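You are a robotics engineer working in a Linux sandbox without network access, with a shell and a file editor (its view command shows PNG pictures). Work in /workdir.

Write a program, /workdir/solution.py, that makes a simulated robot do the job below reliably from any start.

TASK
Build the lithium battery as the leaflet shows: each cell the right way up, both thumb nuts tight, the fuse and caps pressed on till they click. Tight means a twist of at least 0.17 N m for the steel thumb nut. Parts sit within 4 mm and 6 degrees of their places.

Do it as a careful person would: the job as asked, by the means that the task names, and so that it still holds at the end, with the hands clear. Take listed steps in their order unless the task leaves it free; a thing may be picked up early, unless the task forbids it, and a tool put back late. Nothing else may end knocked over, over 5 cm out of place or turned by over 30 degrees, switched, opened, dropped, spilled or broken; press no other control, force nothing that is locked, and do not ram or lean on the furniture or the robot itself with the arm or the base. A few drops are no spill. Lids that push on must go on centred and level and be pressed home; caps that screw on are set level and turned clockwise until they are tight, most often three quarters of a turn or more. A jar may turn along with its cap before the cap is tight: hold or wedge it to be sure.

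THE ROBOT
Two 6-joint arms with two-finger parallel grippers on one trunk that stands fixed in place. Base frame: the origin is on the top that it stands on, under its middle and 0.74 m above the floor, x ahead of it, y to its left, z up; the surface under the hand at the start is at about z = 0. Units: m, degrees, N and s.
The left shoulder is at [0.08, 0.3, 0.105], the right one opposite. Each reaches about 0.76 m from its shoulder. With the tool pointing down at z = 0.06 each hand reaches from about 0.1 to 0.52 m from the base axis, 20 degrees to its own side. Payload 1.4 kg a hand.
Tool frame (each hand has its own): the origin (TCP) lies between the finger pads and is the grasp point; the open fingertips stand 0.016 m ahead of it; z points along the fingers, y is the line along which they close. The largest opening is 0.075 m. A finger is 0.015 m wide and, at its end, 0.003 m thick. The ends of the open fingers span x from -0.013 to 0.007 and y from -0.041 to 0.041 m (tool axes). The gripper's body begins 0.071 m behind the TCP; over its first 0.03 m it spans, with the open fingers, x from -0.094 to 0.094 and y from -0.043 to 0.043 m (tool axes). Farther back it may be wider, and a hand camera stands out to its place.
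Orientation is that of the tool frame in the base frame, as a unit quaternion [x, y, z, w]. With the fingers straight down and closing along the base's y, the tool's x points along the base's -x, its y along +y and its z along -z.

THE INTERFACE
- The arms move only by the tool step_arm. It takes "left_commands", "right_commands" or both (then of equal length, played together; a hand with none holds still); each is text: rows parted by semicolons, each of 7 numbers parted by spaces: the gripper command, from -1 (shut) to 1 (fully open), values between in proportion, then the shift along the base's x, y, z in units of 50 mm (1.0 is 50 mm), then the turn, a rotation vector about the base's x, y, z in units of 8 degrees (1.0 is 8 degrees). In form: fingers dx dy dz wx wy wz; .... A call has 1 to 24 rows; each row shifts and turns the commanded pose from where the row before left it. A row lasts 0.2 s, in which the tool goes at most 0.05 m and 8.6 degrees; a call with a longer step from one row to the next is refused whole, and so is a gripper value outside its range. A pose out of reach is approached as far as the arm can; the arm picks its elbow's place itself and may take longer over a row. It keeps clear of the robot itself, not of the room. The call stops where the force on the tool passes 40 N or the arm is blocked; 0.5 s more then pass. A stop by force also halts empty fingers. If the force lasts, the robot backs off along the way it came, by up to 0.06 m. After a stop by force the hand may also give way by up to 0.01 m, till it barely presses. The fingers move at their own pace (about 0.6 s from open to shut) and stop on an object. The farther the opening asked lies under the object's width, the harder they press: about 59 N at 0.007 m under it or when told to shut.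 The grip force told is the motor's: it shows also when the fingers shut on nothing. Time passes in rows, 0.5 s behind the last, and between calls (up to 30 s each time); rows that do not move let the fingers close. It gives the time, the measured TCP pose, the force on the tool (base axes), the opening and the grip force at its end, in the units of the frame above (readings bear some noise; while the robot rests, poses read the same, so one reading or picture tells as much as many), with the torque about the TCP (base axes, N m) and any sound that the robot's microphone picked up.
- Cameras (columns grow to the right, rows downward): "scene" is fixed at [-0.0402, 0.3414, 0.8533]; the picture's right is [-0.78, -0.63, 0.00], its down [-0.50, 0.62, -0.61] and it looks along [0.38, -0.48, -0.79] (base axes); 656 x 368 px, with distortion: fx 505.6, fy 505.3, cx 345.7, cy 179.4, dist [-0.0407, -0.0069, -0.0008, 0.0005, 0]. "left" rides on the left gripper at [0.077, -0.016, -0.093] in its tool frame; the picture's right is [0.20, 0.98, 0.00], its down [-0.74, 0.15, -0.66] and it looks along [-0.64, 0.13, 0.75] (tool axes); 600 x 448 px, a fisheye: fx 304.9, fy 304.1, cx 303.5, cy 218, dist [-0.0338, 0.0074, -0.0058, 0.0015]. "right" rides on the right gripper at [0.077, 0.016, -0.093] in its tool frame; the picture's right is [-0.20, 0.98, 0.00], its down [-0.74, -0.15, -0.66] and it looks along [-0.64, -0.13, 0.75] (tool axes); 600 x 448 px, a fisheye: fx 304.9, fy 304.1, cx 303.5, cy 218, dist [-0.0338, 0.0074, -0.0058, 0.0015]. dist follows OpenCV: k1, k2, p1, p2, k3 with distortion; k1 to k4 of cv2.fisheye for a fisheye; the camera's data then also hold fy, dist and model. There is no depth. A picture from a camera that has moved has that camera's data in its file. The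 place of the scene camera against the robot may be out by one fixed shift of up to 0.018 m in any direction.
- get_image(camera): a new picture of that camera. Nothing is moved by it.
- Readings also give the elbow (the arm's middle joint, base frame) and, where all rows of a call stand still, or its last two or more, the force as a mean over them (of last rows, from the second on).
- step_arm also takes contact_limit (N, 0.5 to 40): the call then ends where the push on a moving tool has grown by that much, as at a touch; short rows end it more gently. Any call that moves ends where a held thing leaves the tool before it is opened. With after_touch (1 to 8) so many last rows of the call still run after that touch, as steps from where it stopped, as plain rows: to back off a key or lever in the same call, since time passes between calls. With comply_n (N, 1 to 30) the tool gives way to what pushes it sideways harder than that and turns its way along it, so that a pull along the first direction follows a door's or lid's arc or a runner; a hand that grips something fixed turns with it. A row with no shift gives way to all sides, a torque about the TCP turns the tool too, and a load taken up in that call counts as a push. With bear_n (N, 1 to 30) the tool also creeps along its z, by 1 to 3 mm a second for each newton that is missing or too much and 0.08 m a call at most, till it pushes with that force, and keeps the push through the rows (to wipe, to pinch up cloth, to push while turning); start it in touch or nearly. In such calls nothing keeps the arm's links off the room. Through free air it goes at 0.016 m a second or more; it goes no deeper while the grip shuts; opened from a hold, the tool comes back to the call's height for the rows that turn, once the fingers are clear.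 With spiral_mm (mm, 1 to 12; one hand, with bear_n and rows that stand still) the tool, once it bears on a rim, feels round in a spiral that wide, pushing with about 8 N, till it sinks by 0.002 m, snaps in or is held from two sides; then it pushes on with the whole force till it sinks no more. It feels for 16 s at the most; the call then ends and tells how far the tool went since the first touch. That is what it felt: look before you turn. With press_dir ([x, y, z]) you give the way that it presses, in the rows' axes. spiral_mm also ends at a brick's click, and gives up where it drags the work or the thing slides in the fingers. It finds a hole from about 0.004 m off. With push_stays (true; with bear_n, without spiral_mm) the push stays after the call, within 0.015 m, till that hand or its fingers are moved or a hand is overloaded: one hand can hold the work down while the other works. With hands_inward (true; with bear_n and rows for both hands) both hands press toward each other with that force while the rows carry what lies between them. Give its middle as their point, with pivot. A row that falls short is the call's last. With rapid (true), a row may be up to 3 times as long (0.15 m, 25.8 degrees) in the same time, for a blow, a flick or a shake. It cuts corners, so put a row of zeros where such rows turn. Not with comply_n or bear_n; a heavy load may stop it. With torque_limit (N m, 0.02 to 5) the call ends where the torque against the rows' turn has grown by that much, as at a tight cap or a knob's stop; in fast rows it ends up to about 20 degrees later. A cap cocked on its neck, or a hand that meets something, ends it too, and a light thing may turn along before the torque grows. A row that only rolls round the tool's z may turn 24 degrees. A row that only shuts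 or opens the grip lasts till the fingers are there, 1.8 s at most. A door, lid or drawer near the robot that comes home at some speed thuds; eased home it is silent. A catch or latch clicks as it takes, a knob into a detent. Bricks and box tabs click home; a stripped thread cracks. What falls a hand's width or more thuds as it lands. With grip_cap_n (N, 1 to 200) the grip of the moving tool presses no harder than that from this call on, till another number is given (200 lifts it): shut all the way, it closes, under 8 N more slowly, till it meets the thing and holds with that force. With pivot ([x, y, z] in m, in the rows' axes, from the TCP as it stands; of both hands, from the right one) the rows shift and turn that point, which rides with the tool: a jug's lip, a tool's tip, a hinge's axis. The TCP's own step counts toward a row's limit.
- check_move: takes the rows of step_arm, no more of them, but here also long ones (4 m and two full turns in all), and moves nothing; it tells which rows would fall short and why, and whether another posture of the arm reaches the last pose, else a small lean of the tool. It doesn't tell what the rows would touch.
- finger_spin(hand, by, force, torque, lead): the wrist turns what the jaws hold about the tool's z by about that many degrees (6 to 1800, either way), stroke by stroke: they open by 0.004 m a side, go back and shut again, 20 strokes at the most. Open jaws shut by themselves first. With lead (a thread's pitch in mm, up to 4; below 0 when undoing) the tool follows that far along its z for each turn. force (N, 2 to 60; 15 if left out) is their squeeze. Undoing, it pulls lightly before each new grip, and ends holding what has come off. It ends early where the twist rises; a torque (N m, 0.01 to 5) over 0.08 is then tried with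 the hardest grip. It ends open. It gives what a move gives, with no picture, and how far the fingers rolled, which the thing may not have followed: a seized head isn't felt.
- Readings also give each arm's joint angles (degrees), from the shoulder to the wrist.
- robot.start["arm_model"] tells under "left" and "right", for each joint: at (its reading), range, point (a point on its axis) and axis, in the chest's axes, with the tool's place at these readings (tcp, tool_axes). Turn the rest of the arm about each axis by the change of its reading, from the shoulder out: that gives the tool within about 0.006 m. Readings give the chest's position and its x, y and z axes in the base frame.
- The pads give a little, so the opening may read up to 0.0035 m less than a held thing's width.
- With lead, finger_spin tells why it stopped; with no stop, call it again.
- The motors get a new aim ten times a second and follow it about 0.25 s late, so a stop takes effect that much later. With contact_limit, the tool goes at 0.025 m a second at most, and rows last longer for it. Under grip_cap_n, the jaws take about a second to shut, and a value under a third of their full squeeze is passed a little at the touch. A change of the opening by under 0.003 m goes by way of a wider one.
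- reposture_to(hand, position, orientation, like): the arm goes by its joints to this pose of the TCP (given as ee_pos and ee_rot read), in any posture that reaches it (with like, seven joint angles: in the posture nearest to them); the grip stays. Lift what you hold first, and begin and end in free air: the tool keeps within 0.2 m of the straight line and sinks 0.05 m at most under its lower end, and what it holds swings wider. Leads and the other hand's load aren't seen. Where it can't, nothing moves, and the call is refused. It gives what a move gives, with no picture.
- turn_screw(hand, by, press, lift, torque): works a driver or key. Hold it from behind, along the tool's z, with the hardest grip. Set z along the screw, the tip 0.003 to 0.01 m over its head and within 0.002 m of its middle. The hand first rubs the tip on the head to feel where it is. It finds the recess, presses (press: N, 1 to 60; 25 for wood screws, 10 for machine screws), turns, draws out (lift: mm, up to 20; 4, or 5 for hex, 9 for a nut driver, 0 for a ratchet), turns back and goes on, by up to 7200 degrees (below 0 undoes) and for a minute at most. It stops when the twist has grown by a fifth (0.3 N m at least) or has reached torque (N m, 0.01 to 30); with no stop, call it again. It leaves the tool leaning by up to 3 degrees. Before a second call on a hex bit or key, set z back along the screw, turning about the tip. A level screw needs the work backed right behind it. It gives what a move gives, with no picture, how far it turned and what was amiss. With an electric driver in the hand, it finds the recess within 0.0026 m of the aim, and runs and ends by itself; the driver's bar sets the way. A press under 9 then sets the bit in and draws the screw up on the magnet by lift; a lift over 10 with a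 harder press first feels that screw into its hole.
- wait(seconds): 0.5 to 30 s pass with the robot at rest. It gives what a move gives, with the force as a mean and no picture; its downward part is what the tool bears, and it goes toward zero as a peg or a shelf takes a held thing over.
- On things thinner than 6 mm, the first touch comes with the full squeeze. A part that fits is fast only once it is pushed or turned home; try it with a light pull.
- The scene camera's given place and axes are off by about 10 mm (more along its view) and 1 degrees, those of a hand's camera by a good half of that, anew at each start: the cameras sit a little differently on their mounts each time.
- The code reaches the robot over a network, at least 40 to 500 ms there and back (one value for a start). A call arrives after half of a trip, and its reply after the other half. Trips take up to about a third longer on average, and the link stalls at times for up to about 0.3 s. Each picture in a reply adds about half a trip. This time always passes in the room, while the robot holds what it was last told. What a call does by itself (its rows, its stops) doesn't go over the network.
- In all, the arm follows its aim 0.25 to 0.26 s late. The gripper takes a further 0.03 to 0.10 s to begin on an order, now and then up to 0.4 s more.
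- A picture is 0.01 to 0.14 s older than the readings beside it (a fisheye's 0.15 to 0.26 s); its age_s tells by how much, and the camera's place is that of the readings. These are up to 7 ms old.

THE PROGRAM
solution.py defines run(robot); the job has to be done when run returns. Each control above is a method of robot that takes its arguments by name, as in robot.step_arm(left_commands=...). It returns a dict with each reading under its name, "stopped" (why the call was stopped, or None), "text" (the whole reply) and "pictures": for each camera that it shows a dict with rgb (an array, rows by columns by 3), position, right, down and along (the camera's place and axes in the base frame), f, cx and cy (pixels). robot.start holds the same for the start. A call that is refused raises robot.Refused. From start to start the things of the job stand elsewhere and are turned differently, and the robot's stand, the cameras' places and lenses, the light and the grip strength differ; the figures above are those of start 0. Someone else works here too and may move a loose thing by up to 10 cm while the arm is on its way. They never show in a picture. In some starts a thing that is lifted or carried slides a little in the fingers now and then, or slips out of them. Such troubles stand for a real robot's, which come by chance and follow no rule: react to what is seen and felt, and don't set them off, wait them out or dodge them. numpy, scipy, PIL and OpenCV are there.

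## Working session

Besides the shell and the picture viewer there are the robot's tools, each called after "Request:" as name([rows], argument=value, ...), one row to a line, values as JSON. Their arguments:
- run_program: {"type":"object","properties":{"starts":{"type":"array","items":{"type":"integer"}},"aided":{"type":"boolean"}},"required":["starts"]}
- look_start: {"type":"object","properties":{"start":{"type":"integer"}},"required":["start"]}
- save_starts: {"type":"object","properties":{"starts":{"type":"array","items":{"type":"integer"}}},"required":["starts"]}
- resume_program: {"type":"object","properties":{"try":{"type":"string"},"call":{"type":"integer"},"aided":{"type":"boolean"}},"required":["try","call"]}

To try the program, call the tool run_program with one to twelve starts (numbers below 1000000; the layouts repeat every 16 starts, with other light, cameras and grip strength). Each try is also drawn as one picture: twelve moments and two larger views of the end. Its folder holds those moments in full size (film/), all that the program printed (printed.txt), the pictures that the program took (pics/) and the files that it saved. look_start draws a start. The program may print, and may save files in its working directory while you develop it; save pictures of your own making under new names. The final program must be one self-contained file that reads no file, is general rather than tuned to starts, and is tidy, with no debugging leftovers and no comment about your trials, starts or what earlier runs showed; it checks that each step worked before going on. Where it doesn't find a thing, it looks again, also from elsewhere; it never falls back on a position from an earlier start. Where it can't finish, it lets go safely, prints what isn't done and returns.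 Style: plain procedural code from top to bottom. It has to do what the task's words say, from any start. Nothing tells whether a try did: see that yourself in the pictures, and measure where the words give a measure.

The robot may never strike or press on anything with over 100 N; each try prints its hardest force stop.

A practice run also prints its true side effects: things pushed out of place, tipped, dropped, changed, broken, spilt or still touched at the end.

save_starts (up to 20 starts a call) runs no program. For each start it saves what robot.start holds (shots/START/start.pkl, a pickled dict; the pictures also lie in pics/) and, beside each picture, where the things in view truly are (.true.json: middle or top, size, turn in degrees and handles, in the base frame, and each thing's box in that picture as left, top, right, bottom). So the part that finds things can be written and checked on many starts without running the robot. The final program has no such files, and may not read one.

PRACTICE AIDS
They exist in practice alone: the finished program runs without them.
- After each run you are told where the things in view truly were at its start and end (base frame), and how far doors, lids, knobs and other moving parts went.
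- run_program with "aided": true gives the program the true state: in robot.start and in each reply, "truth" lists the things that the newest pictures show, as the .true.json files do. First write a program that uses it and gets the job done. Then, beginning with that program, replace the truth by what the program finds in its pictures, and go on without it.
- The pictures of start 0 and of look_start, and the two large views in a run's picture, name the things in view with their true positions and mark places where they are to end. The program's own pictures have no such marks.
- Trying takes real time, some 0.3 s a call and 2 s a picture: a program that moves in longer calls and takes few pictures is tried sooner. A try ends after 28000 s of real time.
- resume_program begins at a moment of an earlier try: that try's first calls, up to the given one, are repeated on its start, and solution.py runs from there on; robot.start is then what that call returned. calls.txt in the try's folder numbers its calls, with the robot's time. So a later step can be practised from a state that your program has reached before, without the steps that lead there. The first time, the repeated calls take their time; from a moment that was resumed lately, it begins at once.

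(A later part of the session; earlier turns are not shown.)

```bash
cd /workdir && tail -30 runs/037_start48/out.txt; wc -l src/*.py
```

```text
Traceback (most recent call last):
  File "solution.py", line 1824, in run
    dev(w)
    ~~~^^^
  File "solution.py", line 1865, in dev
    VERB[0]=2;main(robot);mark('end')
              ~~~~^^^^^^^
  File "solution.py", line 1783, in main
    build(robot, undone)
    ~~~~~^^^^^^^^^^^^^^^
  File "solution.py", line 1766, in build
    if not survey(robot):
           ~~~~~~^^^^^^^
  File "solution.py", line 1833, in g
    r=f(*a,**k)
  File "solution.py", line 1100, in survey
    survey_view(robot, 'right', x, y, yaw * DEG, views)
    ~~~~~~~~~~~^^^^^^^^^^^^^^^^^^^^^^^^^^^^^^^^^^^^^^^^
  File "solution.py", line 1087, in survey_view
    view = look(robot, arm)
  File "solution.py", line 1814, in look
    v=_look(robot,arm);p=dict(robot.pic);p['rgb']=cv2.imencode('.png',p['rgb'])[1]
  File "solution.py", line 1062, in look
    return make_view(arm, note(robot.get_image(camera=arm))['pictures'][arm], ARMS[arm]['opening'])
                          ~~~~^^^^^^^^^^^^^^^^^^^^^^^^^^^^^
  File "solution.py", line 729, in note
    given = at(*np.multiply(reply[arm + '_ee_pos'], 1000))
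                            ~~~~~^^^^^^^^^^^^^^^^^
KeyError: 'left_ee_pos'

  118 src/1_geometry.py
  203 src/2_shapes.py
  208 src/3_vision.py
   64 src/4_calib.py
  118 src/5_find.py
  134 src/6_motion.py
  204 src/7_plan.py
   86 src/8_survey.py
  145 src/90_track.py
  244 src/91_handle.py
  120 src/92_nuts.py
  142 src/93_task.py
 1786 total
```

```bash
cd /workdir && cat src/0*.py src/1_geometry.py src/2_shapes.py src/6_motion.py 2>/dev/null
```

```text
"""Builds the lithium battery of the leaflet.

Every part is found by fitting its shape to the edges in a hand camera's picture. The same fit
tells how a part sits in the fingers and where its seat is, so that each part is steered in by
sight and then checked. Lengths are in mm and angles in radians; a pose is a 4 x 4 matrix.
"""
import itertools

import cv2
import numpy as np
from numpy.linalg import inv, norm
from scipy.optimize import least_squares
from scipy.spatial import ConvexHull
from scipy.spatial.transform import Rotation

DEG = np.pi / 180


# ---------------------------------------------------------------- poses

def twist(values):
    """The pose with the shift values[:3] and the rotation vector values[3:]."""
    pose = np.eye(4)
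    pose[:3, :3] = cv2.Rodrigues(np.array(values[3:], float))[0]
    pose[:3, 3] = values[:3]
    return pose


def untwist(pose):
    axis = (pose - pose.T)[[2, 0, 1], [1, 2, 0]]
    return np.concatenate([pose[:3, 3], axis * np.arctan2(norm(axis), pose.trace() - 2) / (norm(axis) + 1e-15)])


def at(x=0.0, y=0.0, z=0.0, yaw=0.0):
    return twist([x, y, z, 0, 0, yaw])


def turn(x=0.0, y=0.0, z=0.0):
    return twist([0, 0, 0, x, y, z])


def carry(pose, points):
    return np.asarray(points, float) @ pose[:3, :3].T + pose[:3, 3]


def yaw_of(pose):
    return np.arctan2(pose[1, 0], pose[0, 0])


def apart(first, second):
    """The level distance between two poses."""
    return norm(first[:2, 3] - second[:2, 3])


# ---------------------------------------------------------------- arms

SIDE = {'left': 1, 'right': -1}
UPPER_ARM, FOREARM, WRIST, HAND, CRANK, FOREARM_BEND = 264.0, 252.2, 74.0, 166.3, 44.0, 13.76 * DEG
LOWEST = np.array([-148, -88, 20, -88, -88, -118]) * DEG
HIGHEST = np.array([148, 118, 175, 88, 88, 118]) * DEG
DOWN = turn(y=np.pi)
OPEN = 75.0
GIVEN_MOUNT = {'right': twist([77.5, 16.1, -93.5, -29.51 * DEG, -36.21 * DEG, 96.79 * DEG])}
GIVEN_MOUNT['left'] = np.diag([1, -1, 1, 1]) @ GIVEN_MOUNT['right'] @ np.diag([-1, 1, 1, 1])

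# For each arm: its calibration, its last command and reading, and what it holds.
ARMS = {}


def foot(arm):
    return np.array([60.0, 300.0 * SIDE[arm], 105.0])


def forward(arm, joints):
    """The tool's pose at six joint angles."""
    pose = at(*foot(arm), joints[0]) @ twist([20, 0, 0, 0, joints[1], 0])
    pose = pose @ twist([0, 0, UPPER_ARM, 0, joints[2] - FOREARM_BEND, 0])
    pose = pose @ twist([0, 0, FOREARM, 0, joints[3] + FOREARM_BEND, 0])
    return pose @ twist([0, 0, WRIST, joints[4], 0, 0]) @ turn(z=joints[5]) @ at(CRANK, 0, HAND)


def inverse(arm, pose):
    """The joint angles for a tool pose; out of reach, those of the stretched arm."""
    wrist = carry(pose, [-CRANK, 0, -HAND]) - foot(arm)
    swing = np.arctan2(wrist[1], wrist[0])
    axes = turn(z=-swing)[:3, :3] @ pose[:3, :3]
    pitch = np.arctan2(axes[0, 2], axes[2, 2]) % (2 * np.pi)
    out = np.hypot(wrist[0], wrist[1]) - 20 - WRIST * np.sin(pitch)
    up = wrist[2] - WRIST * np.cos(pitch)
    elbow = np.arccos(np.clip((out ** 2 + up ** 2 - UPPER_ARM ** 2 - FOREARM ** 2) / (2 * UPPER_ARM * FOREARM), -1, 1))
    shoulder = np.arctan2(out, up) - np.arctan2(FOREARM * np.sin(elbow), UPPER_ARM + FOREARM * np.cos(elbow))
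    elbow += FOREARM_BEND
    return np.array([swing, shoulder, elbow, pitch - shoulder - elbow,
                     -np.arcsin(np.clip(axes[1, 2], -1, 1)), np.arctan2(axes[1, 0], axes[1, 1])])


def joint_errors(errors, joints):
    """True minus read joint angles: a fixed offset each, and the sag under the arm's weight."""
    wrist = 0.14 * np.sin(joints[1:4].sum())
    elbow = wrist + 0.48 * np.sin(joints[1] + joints[2] - FOREARM_BEND)
    shoulder = elbow + 0.79 * np.sin(joints[1])
    return errors[:6] + [0, errors[6] * shoulder, errors[7] * elbow, 0, 0, 0]


def tool_at(arm, joints):
    """Where the tool truly is when the joints read so."""
    return forward(arm, joints + joint_errors(ARMS[arm]['errors'], joints))


def joints_for(arm, pose):
    """What the joints read when the tool truly has this pose."""
    joints = inverse(arm, pose)
    return joints - joint_errors(ARMS[arm]['errors'], joints)


def leeway(joints):
    return min((joints - LOWEST).min(), (HIGHEST - joints).min())


# ---------------------------------------------------------------- shapes
# A part is a list of upright prisms (round?, x, y, width, depth, bottom, top, colour); a prism
# without colour is a hole. X runs from the battery's plus end to its minus end and Y from its
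# marked side to its back.

def block(x, y, width, depth, bottom, top, colour=None):
    return False, x, y, width, depth, bottom, top, colour


def disc(x, y, radius, bottom, top, colour=None):
    return True, x, y, 2 * radius, 2 * radius, bottom, top, colour


def cell(upper, lower):
    return [disc(0, 0, 16, 61.7, 69.5, upper), disc(0, 0, 16, 8.6, 61.7, 'teal'), disc(0, 0, 16, 0.5, 8.6, lower),
            disc(0, 0, 7, 69.5, 70, 'steel')]


def terminal(colour):
    return [block(0, 0, 22, 62, 0, 2.4, 'orange'), disc(0, -12, 6.95, 2.4, 24.8, colour), disc(0, -12, 3.85, 24.8, 37.6, 'steel')]


def cap(colour):
    return [disc(0, 0, 10.35, 0.4, 16.1, colour), disc(0, 0, 8.65, 16.1, 17.9, colour)]


COLOURS = ('unseen', 'black', 'bench', 'grey', 'teal', 'green', 'red', 'orange', 'yellow', 'steel')
COLUMNS, ROWS, RODS = (-54, -18, 18, 54), (-22, 22), (-86, 86)
SHAPES = {
    'holder': [block(0, 0, 194.1, 94.7, 0, 26, 'black')] + [disc(x, 0, 3, 26, 113, 'steel') for x in RODS]
              + [disc(x, y, 16.55, 6, 26) for x in COLUMNS for y in ROWS],
    'plus cell': cell('red', 'black'),
    'minus cell': cell('black', 'red'),
    'frame': [block(0, 0, 195.3, 95.5, 0, 9, 'orange'), block(0, 0, 60, 64, 0, 9), block(-54, 0, 24, 64, 0, 9),
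              block(54, 0, 24, 64, 0, 9)] + [disc(x, 0, 4, 0, 9) for x in RODS],
    'red link': terminal('red'),
    'black link': terminal('black'),
    'wide link': [block(0, 0, 58, 62, 0, 2.4, 'orange'), block(0, 0, 40, 26, 2.4, 4, 'green'),
                  block(0, 0, 27.5, 15.5, 4, 16.6, 'black')],
    'cover': [block(0, 0, 195.5, 95.6, 0, 14.7, 'grey'), block(0, 23.7, 51.3, 11.8, 14.7, 30.4, 'grey'),
              block(0, -20, 27.7, 22.6, 14.7, 22.6, 'black'), block(0, -20, 23.2, 18.2, 14.7, 22.6)]
             + [disc(x, -12, 9.45, 0, 14.7) for x in (-54, 54)] + [disc(x, 0, 3.95, 0, 14.7) for x in RODS],
    'nut': [disc(0, 0, 11.7, 5.3, 17, 'steel'), disc(0, 0, 3.75, 0, 17)],
    'fuse': [block(0, 0, 21.5, 16.5, 1.5, 27, 'yellow'), block(0, 0, 18.4, 12.2, 27, 27.1, 'grey')],
    'red cap': cap('red'),
    'black cap': cap('black'),
}
# The turn about its upright axis after which a part looks the same; 0 for a round part.
PERIOD = dict.fromkeys(SHAPES, 0.0)
PERIOD.update(dict.fromkeys(['holder', 'frame', 'wide link', 'fuse'], np.pi))
PERIOD.update(dict.fromkeys(['red link', 'black link', 'cover'], 2 * np.pi))
# A finger's sections along the tool's z: (z, least x, greatest x, thickness).
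FINGER = ((16, -6.5, 7.3, 2.6), (-13, -26.6, 8.5, 6.8), (-48, -50.5, 9.5, 20.3), (-71, -66, 10, 26))
PALM, CAMERA, WRIST_BODY = block(-42, 0, 104, 112, -110, -58), block(45, 0, 118, 72, -128, -86), block(-44, 0, 70, 70, -230, -110)


def line(start, end, step=3.5):
    """Samples along an edge: rows of a point and the edge's direction."""
    start, span = np.array(start, float), np.subtract(end, start)
    count = max(2, round(norm(span) / step))
    shares = 0.03 + 0.94 * (np.arange(count) + 0.5) / count
    return np.hstack([start + shares[:, None] * span, np.tile(span / norm(span), (count, 1))])


def corners(prism, z):
    is_round, x, y, width, depth = prism[:5]
    if is_round:
        angles = np.arange(16) * np.pi / 8
        return np.c_[x + width / 2 * np.cos(angles), y + width / 2 * np.sin(angles), np.full(16, z)]
    return np.array([[x + i * width / 2, y + j * depth / 2, z] for i, j in ((-1, -1), (1, -1), (1, 1), (-1, 1))])


def outline(prism, z):
    is_round, x, y, width, depth = prism[:5]
    if is_round:
        angles = np.linspace(0, 2 * np.pi, int(12 + width / 2), endpoint=False)
        cos, sin = np.cos(angles), np.sin(angles)
        return np.c_[x + width / 2 * cos, y + width / 2 * sin, z + 0 * cos, -sin, cos, 0 * cos]
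    points = corners(prism, z)
    return np.vstack([line(points[i - 1], points[i], 1.8 + width / 80) for i in range(4)])


def level_edges(shape):
    """The outlines of the tops and, where the colour changes there, of the bottoms; the thin rods show neither."""
    edges = []
    for prism in (prism for prism in shape if prism[3] > 6):
        edges.append(outline(prism, prism[6]))
        if prism[7] and not any(other[6:] == (prism[5], prism[7]) for other in shape):
            edges.append(outline(prism, prism[5]))
    return np.vstack(edges)


def upright_edges(shape, eye):
    """The corners of the blocks and the contours of the discs, as seen from the eye."""
    edges = []
    for prism in shape:
        is_round, x, y, width, _, bottom, top, colour = prism
        if not colour or top - bottom < 5:
            continue
        feet = corners(prism, 0)
        if is_round:
            aside = np.arccos(min(1.0, width / 2 / np.hypot(eye[0] - x, eye[1] - y)))
            angles = np.arctan2(eye[1] - y, eye[0] - x) + np.array([-aside, aside])
            feet = np.c_[x + width / 2 * np.cos(angles), y + width / 2 * np.sin(angles), [0, 0]]
        edges += [line(point + [0, 0, bottom + 1], point + [0, 0, top - 1]) for point in feet]
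    return np.vstack(edges)


def finger_edges():
    edges = []
    for side, (near, far) in itertools.product((-1, 1), zip(FINGER[:2], FINGER[1:3])):
        edges.append(line(*[(high, side * (OPEN / 2 + thick), z) for z, _, high, thick in (near, far)], 2.5))
        edges.append(line(*[(low, side * OPEN / 2, z) for z, low, _, _ in (near, far)], 2.5))
        if near is FINGER[0]:
            edges.append(line((near[1], side * OPEN / 2, near[0]), (near[2], side * OPEN / 2, near[0]), 1.5))
    return np.vstack(edges)


def level_grid(xs, ys, z):
    return np.stack(np.broadcast_arrays(xs[:, None], ys[None, :], z), axis=-1)


def gap(prism, points):
    """How far the points lie outside the prism's outline, seen from above."""
    offsets = np.abs(points[..., :2] - prism[1:3])
    if prism[0]:
        return norm(offsets, axis=-1) - prism[3] / 2
    return (offsets - np.divide(prism[3:5], 2)).max(axis=-1)


def on_top(shape, prism, points):
    """Which points lie on the bare top of one of a shape's prisms."""
    return np.all([gap(prism, points) < -0.5]
                  + [gap(other, points) > 0.5 for other in shape if other is not prism and other[5] <= prism[6] <= other[6]
                     and (not other[7] or other[6] > prism[6])], axis=0)


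def skin(shape):
    """Points on a shape's tops and sides, the same drawn in a little from the contours, and their colours."""
    points, inner, colours = [], [], []
    for prism in (prism for prism in shape if prism[7]):
        _, x, y, width, depth, bottom, top, colour = prism
        step = 2 + width / 100
        grid = level_grid(x + np.arange(1 - width / 2, width / 2, step), y + np.arange(1 - depth / 2, depth / 2, step), top)
        sides = [outline(prism, z)[:, :3] for z in np.linspace(bottom + 1, top - 1, int((top - bottom) / 3.5) + 1)]
        points.append(np.vstack([grid[on_top(shape, prism, grid)]] + sides * (top - bottom > 3)))
        inner.append(points[-1] - (points[-1] - [x, y, 0]) * [3 / width, 3 / depth, 0])
        colours += [COLOURS.index(colour)] * len(points[-1])
    return np.vstack(points), np.vstack(inner), np.array(colours)


def faces(points):
    """The planes (normal, offset) that bound the points' convex hull."""
    return np.unique(ConvexHull(points).equations.round(5), axis=0)


def prism_faces(prism):
    return faces(np.vstack([corners(prism, prism[5]), corners(prism, prism[6])]))


def finger_faces(side, near, far):
    return faces([(x, side * y, z) for z, low, high, thick in (near, far) for x in (low, high) for y in (0, thick)])


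EDGES = {kind: level_edges(shape) for kind, shape in SHAPES.items()}
EDGES['plus cell'] = EDGES['minus cell'] = np.vstack([outline(disc(0, 0, radius, z, z), z) for radius, z in (
    (15.8, 0.8), (16, 8.6), (16, 61.7), (15.5, 69.8), (6.85, 70))])
SKINS = {kind: skin(shape) for kind, shape in SHAPES.items()}
SOLIDS = {kind: [prism_faces(prism) for prism in shape if prism[7]] for kind, shape in SHAPES.items()}
SOLIDS['plus cell'] = SOLIDS['minus cell'] = [prism_faces(disc(0, 0, 16, 0.5, 69.8))]
SOLIDS['frame'] = ([prism_faces(block(0, y, 195.3, 15.8, 0, 9)) for y in (-39.9, 39.9)]
                   + [prism_faces(block(side * x, 0, width, 70, 0, 9)) for side in (-1, 1) for x, width in ((36, 12), (81.8, 31.6))])
FINGER_SOLIDS = [(side, finger_faces(side, near, far)) for side in (-1, 1) for near, far in zip(FINGER, FINGER[1:])]
BODY_SOLIDS = [prism_faces(prism) for prism in (PALM, WRIST_BODY, CAMERA)]
FINGER_EDGES = finger_edges()


def solids_of(kind, pose):
    back = inv(pose)
    return [planes @ back for planes in SOLIDS[kind]]


def hand_solids(tool, opening):
    """The fingers, the palm, the wrist and, last, the camera."""
    back = inv(tool)
    fingers = [planes @ at(y=-side * opening / 2) for side, planes in FINGER_SOLIDS]
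    return [planes @ back for planes in fingers + BODY_SOLIDS]


def entry(planes, eye, points, grown=0.0):
    """The share of the way from the eye to each point at which a solid is met; inf for a miss."""
    height = planes[:, :3] @ eye + planes[:, 3] - grown
    slope = (points - eye) @ planes[:, :3].T
    share = -height / np.where(np.abs(slope) < 1e-9, 1e-9, slope)
    enters = np.where(slope < -1e-9, share, 0).max(axis=1)
    leaves = np.where(slope < -1e-9, np.inf, share).min(axis=1)
    return np.where(enters < leaves, enters, np.inf)


def hidden(solids, eye, points, grown):
    return np.any([entry(planes, eye, points, grown) < 1 for planes in solids] + [np.zeros(len(points))], axis=0)


# ---------------------------------------------------------------- moving an arm
# Friction lets each joint trail its command by a play, to the side it last came from (its heading).
# A joint that is to turn back is therefore first commanded across its play.

PLAY = np.array([0.18, 0.45, 0.4, 0.3, 0.3, 0.28]) * DEG
AT_REST = 0.15 * DEG
SWING = np.array([0.35, 0.55, 0.5, 0.5, 0.5, 0.45]) * DEG
STIFFNESS = np.array([80, 80, 80, 10, 10, 10]) * 1000.0
TREMBLE = (1, -1, 1, -0.8, 0.6, -0.4, 0)
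HEARD = []


def note(reply):
    """Takes in the readings of a reply and its sounds."""
    HEARD.extend(line for line in reply['text'].splitlines() if line.startswith('heard'))
    for arm, state in ARMS.items():
        given = at(*np.multiply(reply[arm + '_ee_pos'], 1000))
        given[:3, :3] = Rotation.from_quat(reply[arm + '_ee_rot']).as_matrix()
        state.update(joints=inverse(arm, given), opening=1000 * reply[arm + '_gripper_width'])
    return reply


def tool_of(arm):
    return tool_at(arm, ARMS[arm]['joints'])


def send(robot, arm, aims, touching=False, **options):
    """Commands the joints through a list of aims, with the fingers as they are told to be.

    In free air the last command is reckoned from the readings; in touch it is remembered.
    """
    state = ARMS[arm]
    poses = [forward(arm, joints) for joints in [state['aim'], *aims]]
    rows = []
    for before, after in zip(poses, poses[1:]):
        step = np.concatenate([(after - before)[:3, 3] / 50, untwist(after @ inv(before))[3:] / (8 * DEG)])
        count = int(max(norm(step[:3]) / 0.9, norm(step[3:]))) + 1
        rows += [' '.join(f'{value:.5f}' for value in [2 * state['told opening'] / OPEN - 1, *step / count])] * count
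    for first in range(0, len(rows), 24):
        reply = note(robot.step_arm(**{arm + '_commands': ';'.join(rows[first:first + 24])}, **options))
        if reply['stopped']:
            state['heading'], touching = np.zeros(6), False
            break
    state['aim'] = aims[-1] if touching else state['joints'] + PLAY * state['heading']
    return reply


def follow(robot, arm, path, **options):
    """Moves through a list of joint readings in one go."""
    state = ARMS[arm]
    last, aims = state['joints'], []
    for joints in path:
        moves = np.abs(joints - last) > AT_REST
        state['heading'] = np.where(moves, np.sign(joints - last), state['heading'])
        last = np.where(moves, joints, last)
        aims.append(joints + PLAY * state['heading'])
    return send(robot, arm, aims, **options)


def quiet_swing(arm, joints):
    """Directions in which all joints can swing together while the fingertips move least."""
    tip = forward(arm, joints) @ at(z=20)
    shifts = np.array([(forward(arm, joints + swing) @ at(z=20) - tip)[:3, 3] for swing in np.diag(SWING)])
    signs = np.array(list(itertools.product((1,), *[(1, -1)] * 5)))
    return signs[norm(signs @ shifts, axis=1).argmin()]


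def nudge(robot, arm, goal, push=0, **options):
    """Makes a small move exactly: a dying tremble of all joints keeps them from sticking short of it."""
    state = ARMS[arm]
    joints = joints_for(arm, goal)
    if state['heading'].any() or state['swing'] is None:
        state['swing'] = SWING * quiet_swing(arm, joints)
    state['heading'] = np.zeros(6)
    return send(robot, arm, [joints + push + share * state['swing'] for share in TREMBLE], **options)


def push_for(arm, point, force, torque=(0, 0, 0)):
    """How far beyond their places the soft joints are commanded to bear on a point with this force and torque."""
    joints = ARMS[arm]['joints']
    tool = tool_at(arm, joints)
    moves = [tool_at(arm, joints + 1e-4 * unit) @ inv(tool) for unit in np.eye(6)]
    return np.array([(carry(move, point) - point) @ force + untwist(move)[3:] @ torque for move in moves]) / 1e-4 / STIFFNESS


def work_down(robot, arm, start, end, point, force, radius=0.0):
    """Lowers a held part with trembling joints and a growing push, circling so that it finds an opening close by.

    Where the arm is stiff it pushes harder, so that the part can follow the push for some millimetres.
    """
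    swing = SWING * quiet_swing(arm, joints_for(arm, end))
    push, aims = push_for(arm, point, [0, 0, -force]), []
    give = push @ (push * STIFFNESS) / force
    push *= np.clip(7 / give, 1, 2.2)
    for index, tremble in enumerate([1, -1] * 10 + [0.8, -0.6, 0.4, 0]):
        size = radius * np.clip(min((index - 3) / 6, (21 - index) / 4), 0, 1)
        circle = at(*point) @ at(size * np.cos(0.9 * index), size * np.sin(0.9 * index), 0, size * np.sin(1.5 * index) / 200) @ at(*-point)
        pose = circle @ start @ twist(untwist(inv(start) @ end) * min(1, index / 6))
        aims.append(joints_for(arm, pose) + push * min(1, index / 19) ** 2 + tremble * swing)
    ARMS[arm]['heading'] = np.zeros(6)
    return send(robot, arm, aims, touching=True)


def miss(pose, goal):
    """How far a pose is from its goal in mm; height and turn count less."""
    turned = untwist(inv(goal) @ pose)[3:]
    return norm(np.concatenate([(pose - goal)[:3, 3] * [1, 1, 0.5], 0.5 * turned / DEG]))


def settle(robot, arm, goal, tolerance=0.8):
    """Nudges the tool onto a pose close by. Returns whether it got there."""
    for _ in range(6):
        if miss(tool_of(arm), goal) < tolerance:
            return True
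        nudge(robot, arm, goal)
    return miss(tool_of(arm), goal) < tolerance


def straight(start, goal, step=15):
    """Poses on the straight way from one pose to another, without the first."""
    change = untwist(inv(start) @ goal)
    count = int(max(norm(change[:3]) / step, norm(change[3:]) / (5 * DEG))) + 1
    return [start @ twist(change * (index + 1) / count) for index in range(count)]


def slide(robot, arm, goal, step=15, **options):
    return follow(robot, arm, [joints_for(arm, pose) for pose in straight(tool_of(arm), goal, step)], **options)


def set_fingers(robot, arm, opening, **options):
    ARMS[arm]['told opening'] = opening
    return send(robot, arm, [ARMS[arm]['aim']] * 3, touching=True, **options)
```

```bash
cd /workdir && cat src/3_vision.py src/4_calib.py src/5_find.py
```

```text
# ---------------------------------------------------------------- pictures

# Hues as (log red / green, log blue / green) against the bench's wood, which evens out the light.
HUES = (('bench', 0, 0), ('bench', 0.08, -0.15), ('bench', -0.08, 0.12), ('grey', -0.42, 0.78), ('grey', -0.28, 0.48),
        ('teal', -1.3, 0.62), ('teal', -2.2, 0.72), ('green', -1.2, -0.05), ('green', -2.1, -0.3),
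        ('red', 0.8, 0.6), ('red', 1.3, 0.15), ('red', 2.1, 0.3), ('orange', 0.32, -0.22), ('orange', 0.7, -0.8),
        ('orange', 0.95, -1.8), ('yellow', -0.05, -0.8), ('yellow', 0.1, -1.9))
HUE_STEPS = np.arange(-3, 3, 0.04)
HUE_CHART = np.array([COLOURS.index(hue[0]) for hue in HUES], np.uint8)[
    np.argmin([np.hypot(HUE_STEPS[:, None] - red, HUE_STEPS - blue) for _, red, blue in HUES], axis=0)]
# How well a seen colour fits an expected one: sheen makes black look grey, and steel mirrors the bench.
ALSO_SEEN_AS = {('black', 'grey'): 0.45, ('grey', 'black'): 0.3, ('steel', 'grey'): 1, ('steel', 'black'): 0.4,
                ('steel', 'bench'): 0.45}
LIKENESS = np.array([[ALSO_SEEN_AS.get((wanted, seen), wanted == seen) for seen in COLOURS] for wanted in COLOURS], np.float32)
BENCH = (80, 560), (-640, 360)


def project(view, points):
    """The pixels at which points of the base frame are seen."""
    local = carry(inv(view['tool'] @ view['mount']), points)
    radius = np.hypot(local[..., 0], local[..., 1]) + 1e-9
    angle = np.arctan2(radius, local[..., 2])
    bent = angle * np.polyval([*view['dist'][::-1], 1], np.minimum(angle, 1.3) ** 2)
    return local[..., :2] * (bent / radius)[..., None] * view['focal'] + view['centre']


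def eye_of(view):
    return (view['tool'] @ view['mount'])[:3, 3]


def in_picture(view, pixels):
    size = view['light'].shape[1::-1]
    return np.all((pixels > 4) & (pixels < np.subtract(size, 5)), axis=-1) & (norm(pixels - view['centre'], axis=-1) < 298)


def in_sight(view, points, grown=1.0):
    """Which points lie in the picture and not behind the hand."""
    hand = hand_solids(view['tool'], view['opening'])[:-2]
    return in_picture(view, project(view, points)) & ~hidden(hand, eye_of(view), points, grown)


def sample(image, pixels, mode=cv2.INTER_LINEAR):
    return cv2.remap(image, np.atleast_2d(pixels[..., 0]).astype(np.float32),
                     np.atleast_2d(pixels[..., 1]).astype(np.float32), mode, borderMode=cv2.BORDER_REPLICATE)


def make_view(arm, picture, opening):
    given = np.eye(4)
    given[:3] = np.array([picture['right'], picture['down'], picture['along'], np.multiply(picture['position'], 1000)]).T
    joints = inverse(arm, given @ inv(GIVEN_MOUNT[arm]))
    light = cv2.GaussianBlur((picture['rgb'].astype(np.float32) / 255 + 0.01) ** 2.2, (0, 0), 0.6)
    return {'arm': arm, 'joints': joints, 'tool': tool_at(arm, joints), 'mount': ARMS[arm]['mount'],
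            'opening': opening, 'light': light, 'dist': picture['dist'],
            'focal': np.array([picture['f'], picture['fy']]), 'centre': np.array([picture['cx'], picture['cy']])}


def colours_of(view):
    """The picture as numbers of COLOURS."""
    if 'colours' not in view:
        points = level_grid(np.arange(*BENCH[0], 6), np.arange(*BENCH[1], 6), 0).reshape(-1, 3)
        seen = np.log(sample(view['light'], project(view, points[in_sight(view, points, 5)]))[0])
        warm = seen[(np.abs(seen[:, 0] - seen[:, 1] - 0.46) < 0.35) & (np.abs(seen[:, 2] - seen[:, 1] + 0.77) < 0.3)]
        if len(warm) > 100:
            ARMS[view['arm']]['wood'] = np.exp(np.median(warm, axis=0))
        logs = np.log(view['light'] / ARMS[view['arm']]['wood'] + [0.007, 0.01, 0.022])
        steps = np.clip((logs[..., ::2] - logs[..., 1:2] + 3) / 0.04, 0, len(HUE_STEPS) - 1).astype(int)
        colours = HUE_CHART[steps[..., 0], steps[..., 1]]
        dark = np.where(colours == COLOURS.index('grey'), logs[..., 1] < -0.9, logs.max(axis=2) < -2.3)
        colours[dark] = COLOURS.index('black')
        view['colours'] = colours * open_pixels(view)
    return view['colours']


def open_pixels(view):
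    """Which pixels show the room rather than the hand or the lens's rim."""
    height, width = view['light'].shape[:2]
    pixels = level_grid(np.arange(1.5, width, 4), np.arange(1.5, height, 4), 0)[..., :2].reshape(-1, 2)
    flat = cv2.fisheye.undistortPoints(((pixels - view['centre']) / view['focal'])[:, None], np.eye(3), np.array(view['dist']))
    points = carry(view['tool'] @ view['mount'], 200 * np.c_[flat[:, 0], np.ones(len(flat))])
    coarse = in_sight(view, points, 1.5).reshape(width // 4, height // 4).T
    return coarse.repeat(4, axis=0).repeat(4, axis=1)


def colours_at(view, points):
    return sample(colours_of(view), project(view, points), cv2.INTER_NEAREST)


# ---------------------------------------------------------------- fitting shapes to edges

def nearest_edges(view, pixels, normals, reach):
    """How far along its normal the likeliest edge lies from each pixel, and how clear it is (0 to 1)."""
    steps = np.arange(-reach - 1, reach + 1.01, 0.25)
    across = pixels[:, None] + steps[:, None] * normals[:, None]
    along = normals[:, None, ::-1] * [-1, 1]
    profile = sum(sample(view['light'], across + k * along, cv2.INTER_CUBIC) for k in (-1, 0, 1)) / 3
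    slope = norm(profile[:, 4:] - profile[:, :-4], axis=2)
    contrast = slope * 0.4 / np.sqrt(np.maximum(profile[:, 2:-2].mean(axis=2), 0) + 0.01)
    peaks = (slope[:, 1:-1] >= slope[:, :-2]) & (slope[:, 1:-1] > slope[:, 2:])
    merit = peaks * np.minimum(contrast, 0.05 + 0.2 * contrast)[:, 1:-1] * np.exp(-(steps[3:-3] / reach) ** 2)
    rows, best = np.arange(len(pixels)), merit.argmax(axis=1) + 1
    before, peak, after = (slope[rows, best + k] for k in (-1, 0, 1))
    offsets = steps[best + 2] + 0.25 * np.clip(0.5 * (before - after) / (before - 2 * peak + after - 1e-9), -1, 1)
    return offsets, np.clip(contrast[rows, best] / 0.03 - 0.25, 0, 1) * (merit.max(axis=1) > 0)


def visible_edges(view, kind, pose, others, riders=()):
    """The edges, in its own frame, that the camera sees of a shape and of the parts (kind, pose on it) that it bears."""
    if kind == 'fingers':
        return FINGER_EDGES
    eye, edges, solids = eye_of(view), [], []
    for piece, within in [(kind, np.eye(4)), *riders]:
        own = np.vstack([EDGES[piece], upright_edges(SHAPES[piece], carry(inv(pose @ within), eye))])
        edges.append(np.hstack([carry(within, own[:, :3]), own[:, 3:] @ within[:3, :3].T]))
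        solids += solids_of(piece, within)
    edges = np.vstack(edges)
    edges = edges[~hidden(solids, carry(inv(pose), eye), edges[:, :3], -0.4)]
    points = carry(pose, edges[:, :3])
    return edges[in_sight(view, points) & ~hidden(others, eye, points, 0.8)]


def fit(view, kind, pose, spread, others=(), reaches=(7, 4, 2.5, 1.5), axes=None, riders=()):
    """Moves a shape onto the picture's edges, by about the spread (along and about its own or the given axes).

    Returns the pose, the share of its visible edges that the picture shows, and their number.
    """
    axes = pose if axes is None else axes
    change, stiffness, within = np.zeros(6), 1 / np.square(spread), inv(axes) @ pose
    for reach in reaches:
        now = axes @ twist(change) @ within
        edges = visible_edges(view, kind, now, others, riders)
        if len(edges) < 10:
            return pose, 0.0, 0
        pixels = project(view, carry(now, edges[:, :3]))
        tangents = project(view, carry(now, edges[:, :3] + 0.1 * edges[:, 3:])) - pixels
        normals = tangents[:, ::-1] * [1, -1] / (norm(tangents, axis=1)[:, None] + 1e-9)
        offsets, clear = nearest_edges(view, pixels, normals, reach)
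        nudged = np.array([carry(axes @ twist(change + 1e-4 * unit) @ within, edges[:, :3]) for unit in np.eye(6)])
        slopes = ((project(view, nudged) - pixels) * normals).sum(axis=2) / 1e-4
        step = np.zeros(6)
        for width in np.array([1.0, 0.5, 0.3, 0.2, 0.2]) * reach:
            weighted = slopes * clear / (1 + ((offsets - step @ slopes) / width) ** 2) ** 2 / 0.5 ** 2
            step = np.linalg.solve(weighted @ slopes.T + np.diag(stiffness), weighted @ offsets - stiffness * change)
        change += step
    support = np.mean(np.sqrt(clear) * np.exp(-((offsets - step @ slopes) / 0.8) ** 2))
    return axes @ twist(change) @ within, support, len(edges)


def colour_match(view, kind, pose, others=()):
    """How well the picture has the part's colours where it should (0 to 1), and how much of the part it shows."""
    points, inner, colours = (values[::1 + len(values) // 500] for values in SKINS[kind])
    facing = ~hidden(SOLIDS[kind], carry(inv(pose), eye_of(view)), points, -0.4)
    points, colours = carry(pose, inner[facing]), colours[facing]
    seen = colours_at(view, points)[0]
    shown = (seen > 0) & ~hidden(others, eye_of(view), points, 0)
    if shown.sum() < 10:
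        return 0.0, 0.0
    counts = np.bincount(colours[shown])
    matches = np.bincount(colours[shown], LIKENESS[colours, seen][shown]) / np.maximum(counts, 1)
    return np.exp(np.average(np.log(0.1 + 0.9 * matches), weights=np.sqrt(counts))), shown.mean()


# ---------------------------------------------------------------- finding parts

def evidence(views, prism, xs, ys, height):
    """Maps from -1 to 1: that a place lies on the prism's top, and that it lies beside the prism."""
    likeness = LIKENESS[COLOURS.index(prism[7])]
    on, beside, count = np.zeros((3, len(xs), len(ys)), np.float32)
    for view in views:
        top, bottom = (colours_at(view, level_grid(xs, ys, height + z)) for z in (prism[6], prism[5]))
        weight = (top > 0) / (1 + np.hypot(xs[:, None] - eye_of(view)[0], ys - eye_of(view)[1]) / 150) ** 2
        on += weight * (2 * likeness[top] - 1)
        beside += weight * np.where((likeness[top] == 1) & (likeness[bottom] == 1), -1, 1)
        count += weight
    return on / (count + 0.01), beside / (count + 0.01)


def guesses(views, kind, area, count, height=0):
    """The likeliest poses of a part that stands at this height, by the colours of its tops."""
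    shape = SHAPES[kind]
    size = np.hypot(*shape[0][3:5]) / 2 + 6
    step = 1.2 + size / 30
    edge = int(size / step)
    xs, ys = (np.arange(low - size, high + size, step) for low, high in area)
    offsets = step * np.arange(-edge, edge + 1)
    yaws = np.arange(0, PERIOD[kind] + 1e-6, 2.5 * step / size)
    scores, total = np.zeros((len(yaws), len(xs), len(ys)), np.float32), 0
    for prism in shape:
        if not prism[7] or prism[3] < size / 2 - 7 or not on_top(shape, prism, level_grid(offsets, offsets, 0)).any():
            continue
        on, beside = evidence(views, prism, xs, ys, height)
        total += prism[3]
        for score, yaw in zip(scores, yaws):
            local = carry(turn(z=-yaw), level_grid(offsets, offsets, 0))
            top, outside = on_top(shape, prism, local), gap(prism, local)
            ring = (outside > 1) & (outside < 3 + 2 * step)
            for hole in (other for other in shape if not other[7] and other[5] == 0):
                ring |= (gap(hole, local) < -1) & (outside < 0)
            score += prism[3] * (cv2.filter2D(on, -1, top / max(top.sum(), 1)) + cv2.filter2D(beside, -1, ring / ring.sum()))
    best = scores.max(axis=0)[edge:-edge, edge:-edge] / total
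    peaks = np.argwhere((best >= cv2.dilate(best, np.ones((7, 7)))) & (best > 0.7))
    return [at(xs[i], ys[j], height, yaws[scores[:, i, j].argmax()])
            for i, j in peaks[np.argsort(-best[tuple(peaks.T)])][:count] + edge]


def around(pose, radius):
    return [(centre - radius, centre + radius) for centre in pose[:2, 3]]


# ---------------------------------------------------------------- calibration

LANDMARKS = ('holder', 'frame', 'cover')
ERROR_SPREAD = np.array([1.5, 1.5, 2, 2.5, 2.5, 2.5, 0.7, 0.7]) * DEG
MOUNT_SPREAD = np.array([5, 5, 5, 0.4 * DEG, 0.4 * DEG, 0.4 * DEG])
LOOSE = np.array([20, 20, 20, 4 * DEG, 4 * DEG, 10 * DEG])


def fit_mount(view):
    """Where the camera sits on the hand, from the open fingers' outline; None if that isn't seen."""
    camera, given = view['tool'] @ view['mount'], GIVEN_MOUNT[view['arm']]
    starts = [camera @ inv(given) @ at(*shift) for shift in itertools.product((-9, -3, 3, 9), repeat=3)]
    tool, support, _ = max((fit(view, 'fingers', start, MOUNT_SPREAD) for start in starts), key=lambda found: found[1])
    tool, support, _ = fit(view, 'fingers', camera @ inv(given) @ at(*(given @ inv(camera) @ tool)[:3, 3]), MOUNT_SPREAD, (), (4, 2, 1.5))
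    return inv(tool) @ camera if support > 0.58 else None


def sight_landmarks(view, earlier):
    """The poses of the big parts as the camera sees them, whatever the errors of the arm."""
    sightings = {}
    for kind in LANDMARKS:
        known = [other['tool'] @ other['mount'] @ other['sightings'][kind] for other in earlier if kind in other['sightings']]
        area = around(known[-1], 60) if known else BENCH
        starts = [pose @ at(yaw=yaw) for pose in guesses([view], kind, area, 3) for yaw in (0, np.pi)[:1 + (kind == 'cover')]]
        fits = [fit(view, kind, start, LOOSE, (), (14, 10, 7, 4, 2.5, 1.5)) for start in starts]
        pose, support, count = max(fits, key=lambda found: found[1], default=(None, 0, 0))
        if support > 0.55 and count > 0.4 * len(EDGES[kind]) and colour_match(view, kind, pose)[0] > 0.6:
            sightings[kind] = inv(view['tool'] @ view['mount']) @ pose
    return sightings


def like(pose, model, period):
    """Of the poses in which a part looks the same, the one that is turned most like the model."""
    off = yaw_of(inv(pose) @ model)
    return pose @ at(yaw=period * round(off / period) if period else off)


def calibrate(views):
    """Fits the joints' errors and the cameras' mounts so that all views agree on the big parts."""
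    marks = {}
    for view in views:
        for kind, seen in view['sightings'].items():
            pose = view['tool'] @ view['mount'] @ seen
            marks.setdefault(kind, [pose[0, 3], pose[1, 3], yaw_of(pose)])

    def misfits(values):
        for arm, own in zip(SIDE, values[:28].reshape(2, 14)):
            ARMS[arm].update(errors=own[:8] * ERROR_SPREAD, mount=GIVEN_MOUNT[arm] @ twist(own[8:] * MOUNT_SPREAD))
        places = dict(zip(marks, np.reshape(list(marks.values()), (-1, 3)) + values[28:].reshape(-1, 3) * [1, 1, DEG]))
        rows = []
        for view in views:
            view.update(tool=tool_at(view['arm'], view['joints']), mount=ARMS[view['arm']]['mount'])
            if view['fitted mount'] is not None:
                rows.append(untwist(view['mount'] @ inv(view['fitted mount'])) / [0.5, 0.5, 0.5, 0.01, 0.01, 0.01])
            for kind, seen in view['sightings'].items():
                x, y, yaw = places[kind]
                pose = like(view['tool'] @ view['mount'] @ seen, at(x, y, 0, yaw), PERIOD[kind])
                rows.append(untwist(at(yaw=-yaw) @ at(-x, -y) @ pose) / [1, 1, 1, 0.006, 0.006, 0.005])
        rows = np.ravel(rows)
        return np.concatenate([values[:28], rows / (1 + (rows / 3) ** 2) ** 0.25])

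    return misfits(least_squares(misfits, np.zeros(28 + 3 * len(marks)), max_nfev=8).x)


# ---------------------------------------------------------------- the parts on the bench

# Every part that has been found: its kind, its pose, and the seat it has been put into, if any.
PARTS = []
NEEDED = {'holder': 1, 'cover': 1, 'frame': 1, 'plus cell': 4, 'minus cell': 4, 'wide link': 1, 'red link': 1,
          'black link': 1, 'fuse': 1, 'red cap': 1, 'nut': 2, 'black cap': 1}
STANDING = np.array([8, 8, 1, 0.4 * DEG, 0.4 * DEG, 8 * DEG])
SURE, VERY_SURE = 0.25, 0.4


def solids_but(*left_out):
    return [planes for part in PARTS if not any(part is other for other in left_out)
            for planes in solids_of(part['kind'], part['pose'])]


def overlaps(kind, pose, parts):
    points = carry(pose, SKINS[kind][0])
    return any((gap(SHAPES[part['kind']][0], carry(inv(part['pose']), points)) < -3).any() for part in parts)


def judge(views, kind, pose, others):
    """Fits a guess in the views that show it best. Returns the pose and how sure it is (0 to 1)."""
    worth = [colour_match(view, kind, pose, others)[1] ** 2 / norm(eye_of(view) - pose[:3, 3]) ** 2 for view in views]
    results = []
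    for index in np.argsort(worth)[:-4:-1]:
        fitted, support, _ = fit(views[index], kind, pose, STANDING, others, (6, 4, 2.5, 1.5))
        match, shown = colour_match(views[index], kind, fitted, others)
        if shown > 0.35:
            results.append((fitted, support * match, worth[index]))
    if not results:
        return pose, 0.0
    return (max(results, key=lambda result: result[1] * result[2])[0],
            np.average([result[1] for result in results], weights=[result[2] for result in results]))


def candidates(views, kind, area, count, known):
    """Poses of parts of this kind other than the known ones, the surest first."""
    others = [planes for part in known for planes in solids_of(part['kind'], part['pose'])]
    found = []
    for guess in guesses(views, kind, area, count):
        if not overlaps(kind, guess, known):
            turned = [guess, guess @ at(yaw=np.pi)][:1 + (PERIOD[kind] > np.pi)]
            found.append(max((judge(views, kind, pose, others) for pose in turned), key=lambda result: result[1]))
    return sorted(found, key=lambda result: -result[1])


def missing(kind):
    return NEEDED[kind] - sum(part['kind'] == kind for part in PARTS)


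def forget(part):
    PARTS[:] = [other for other in PARTS if other is not part]


def find_parts(views, kinds, area, least=SURE):
    """Adds to PARTS the parts of these kinds that are still missing."""
    found = [(sure, kind, pose) for kind in kinds if missing(kind)
             for pose, sure in candidates(views, kind, area, NEEDED[kind] + 6, PARTS)]
    for sure, kind, pose in sorted(found, key=lambda entry: -entry[0]):
        if sure > least and missing(kind) and not overlaps(kind, pose, PARTS):
            PARTS.append({'kind': kind, 'pose': pose, 'seat': None})


def part_of(kind):
    return next(part for part in PARTS if part['kind'] == kind)


def marks_shown(views, pose):
    """Above zero where the holder's red plus marks are seen as this pose expects them, below where they lack."""
    marks = carry(pose, [[[x + dx, -47.5, 13 + dz] for dx in (-3, 0, 3) for dz in (-3, 0, 3)] for x in COLUMNS[::2]])
    votes = 0
    for view in views:
        towards = eye_of(view) - marks.mean(axis=(0, 1))
        facing = -towards @ pose[:3, 1] / norm(towards)
        for mark, seen in zip(marks, colours_at(view, marks)):
            if facing > 0.3 and seen.all() and not hidden(solids_but(part_of('holder')), eye_of(view), mark, 2).any():
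                votes += facing * (1 if (seen == COLOURS.index('red')).sum() > 1 else -1)
    return votes


# ---------------------------------------------------------------- the room

# The wall on the right, the leaflet ahead and the wiring board on the left, as solids.
ROOM = {}
BARE_BENCH = list(BENCH)
LEAFLET_LEAN, BOARD_HEIGHT = 0.3, 95


def first_run(covered):
    """For each row, the index at which a long covered stretch begins; NaN where there is none."""
    runs = np.lib.stride_tricks.sliding_window_view(covered, 12, axis=1).all(axis=2)
    return np.where(runs.any(axis=1), runs.argmax(axis=1), np.nan)


def map_room(views):
    """Finds where the bare bench ends around the holder. Returns the area in which parts can lie."""
    x, y = part_of('holder')['pose'][:2, 3]
    xs, ys = np.arange(200, 700, 4), y + np.arange(-560, 561, 4)
    grid = level_grid(xs, ys, 0)
    seen = np.array([colours_at(view, grid) for view in views])
    covered = (seen > 0).any(axis=0) & ~(seen == COLOURS.index('bench')).any(axis=0)
    for part in PARTS:
        covered &= gap(SHAPES[part['kind']][0], carry(inv(part['pose']), grid)) > 3
    middle, near = len(ys) // 2, xs < 480
    wall = y - 4 * np.nanpercentile(first_run(covered[near, middle::-1]), 60)
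    board = y + 4 * np.nanmedian(np.append(first_run(covered[near, middle:]), 140))
    feet = 480 + 4 * first_run(covered[~near].T)
    usual = np.nanmedian(feet[np.abs(ys - y) < 150])
    on = (np.abs(feet - usual) < 20) & (ys > wall + 20) & (ys < board - 20)
    line_of_foot = np.polyfit(ys[on], feet[on], 1)
    ends = np.percentile(ys[on], [1, 99]) + [-5, 5]
    ROOM['leaflet'] = faces([(np.polyval(line_of_foot, end) + dx, end, z) for end in ends
                             for dx, z in ((0, 0), (200, 0), (300 * LEAFLET_LEAN, 300))])
    ROOM['wall'] = np.array([[0, 1, 0, -wall]])
    ROOM['board'] = np.array([[0, -1, 0, board], [0, 0, 1, -BOARD_HEIGHT]])
    return (60, usual + 40), (wall, board)
```

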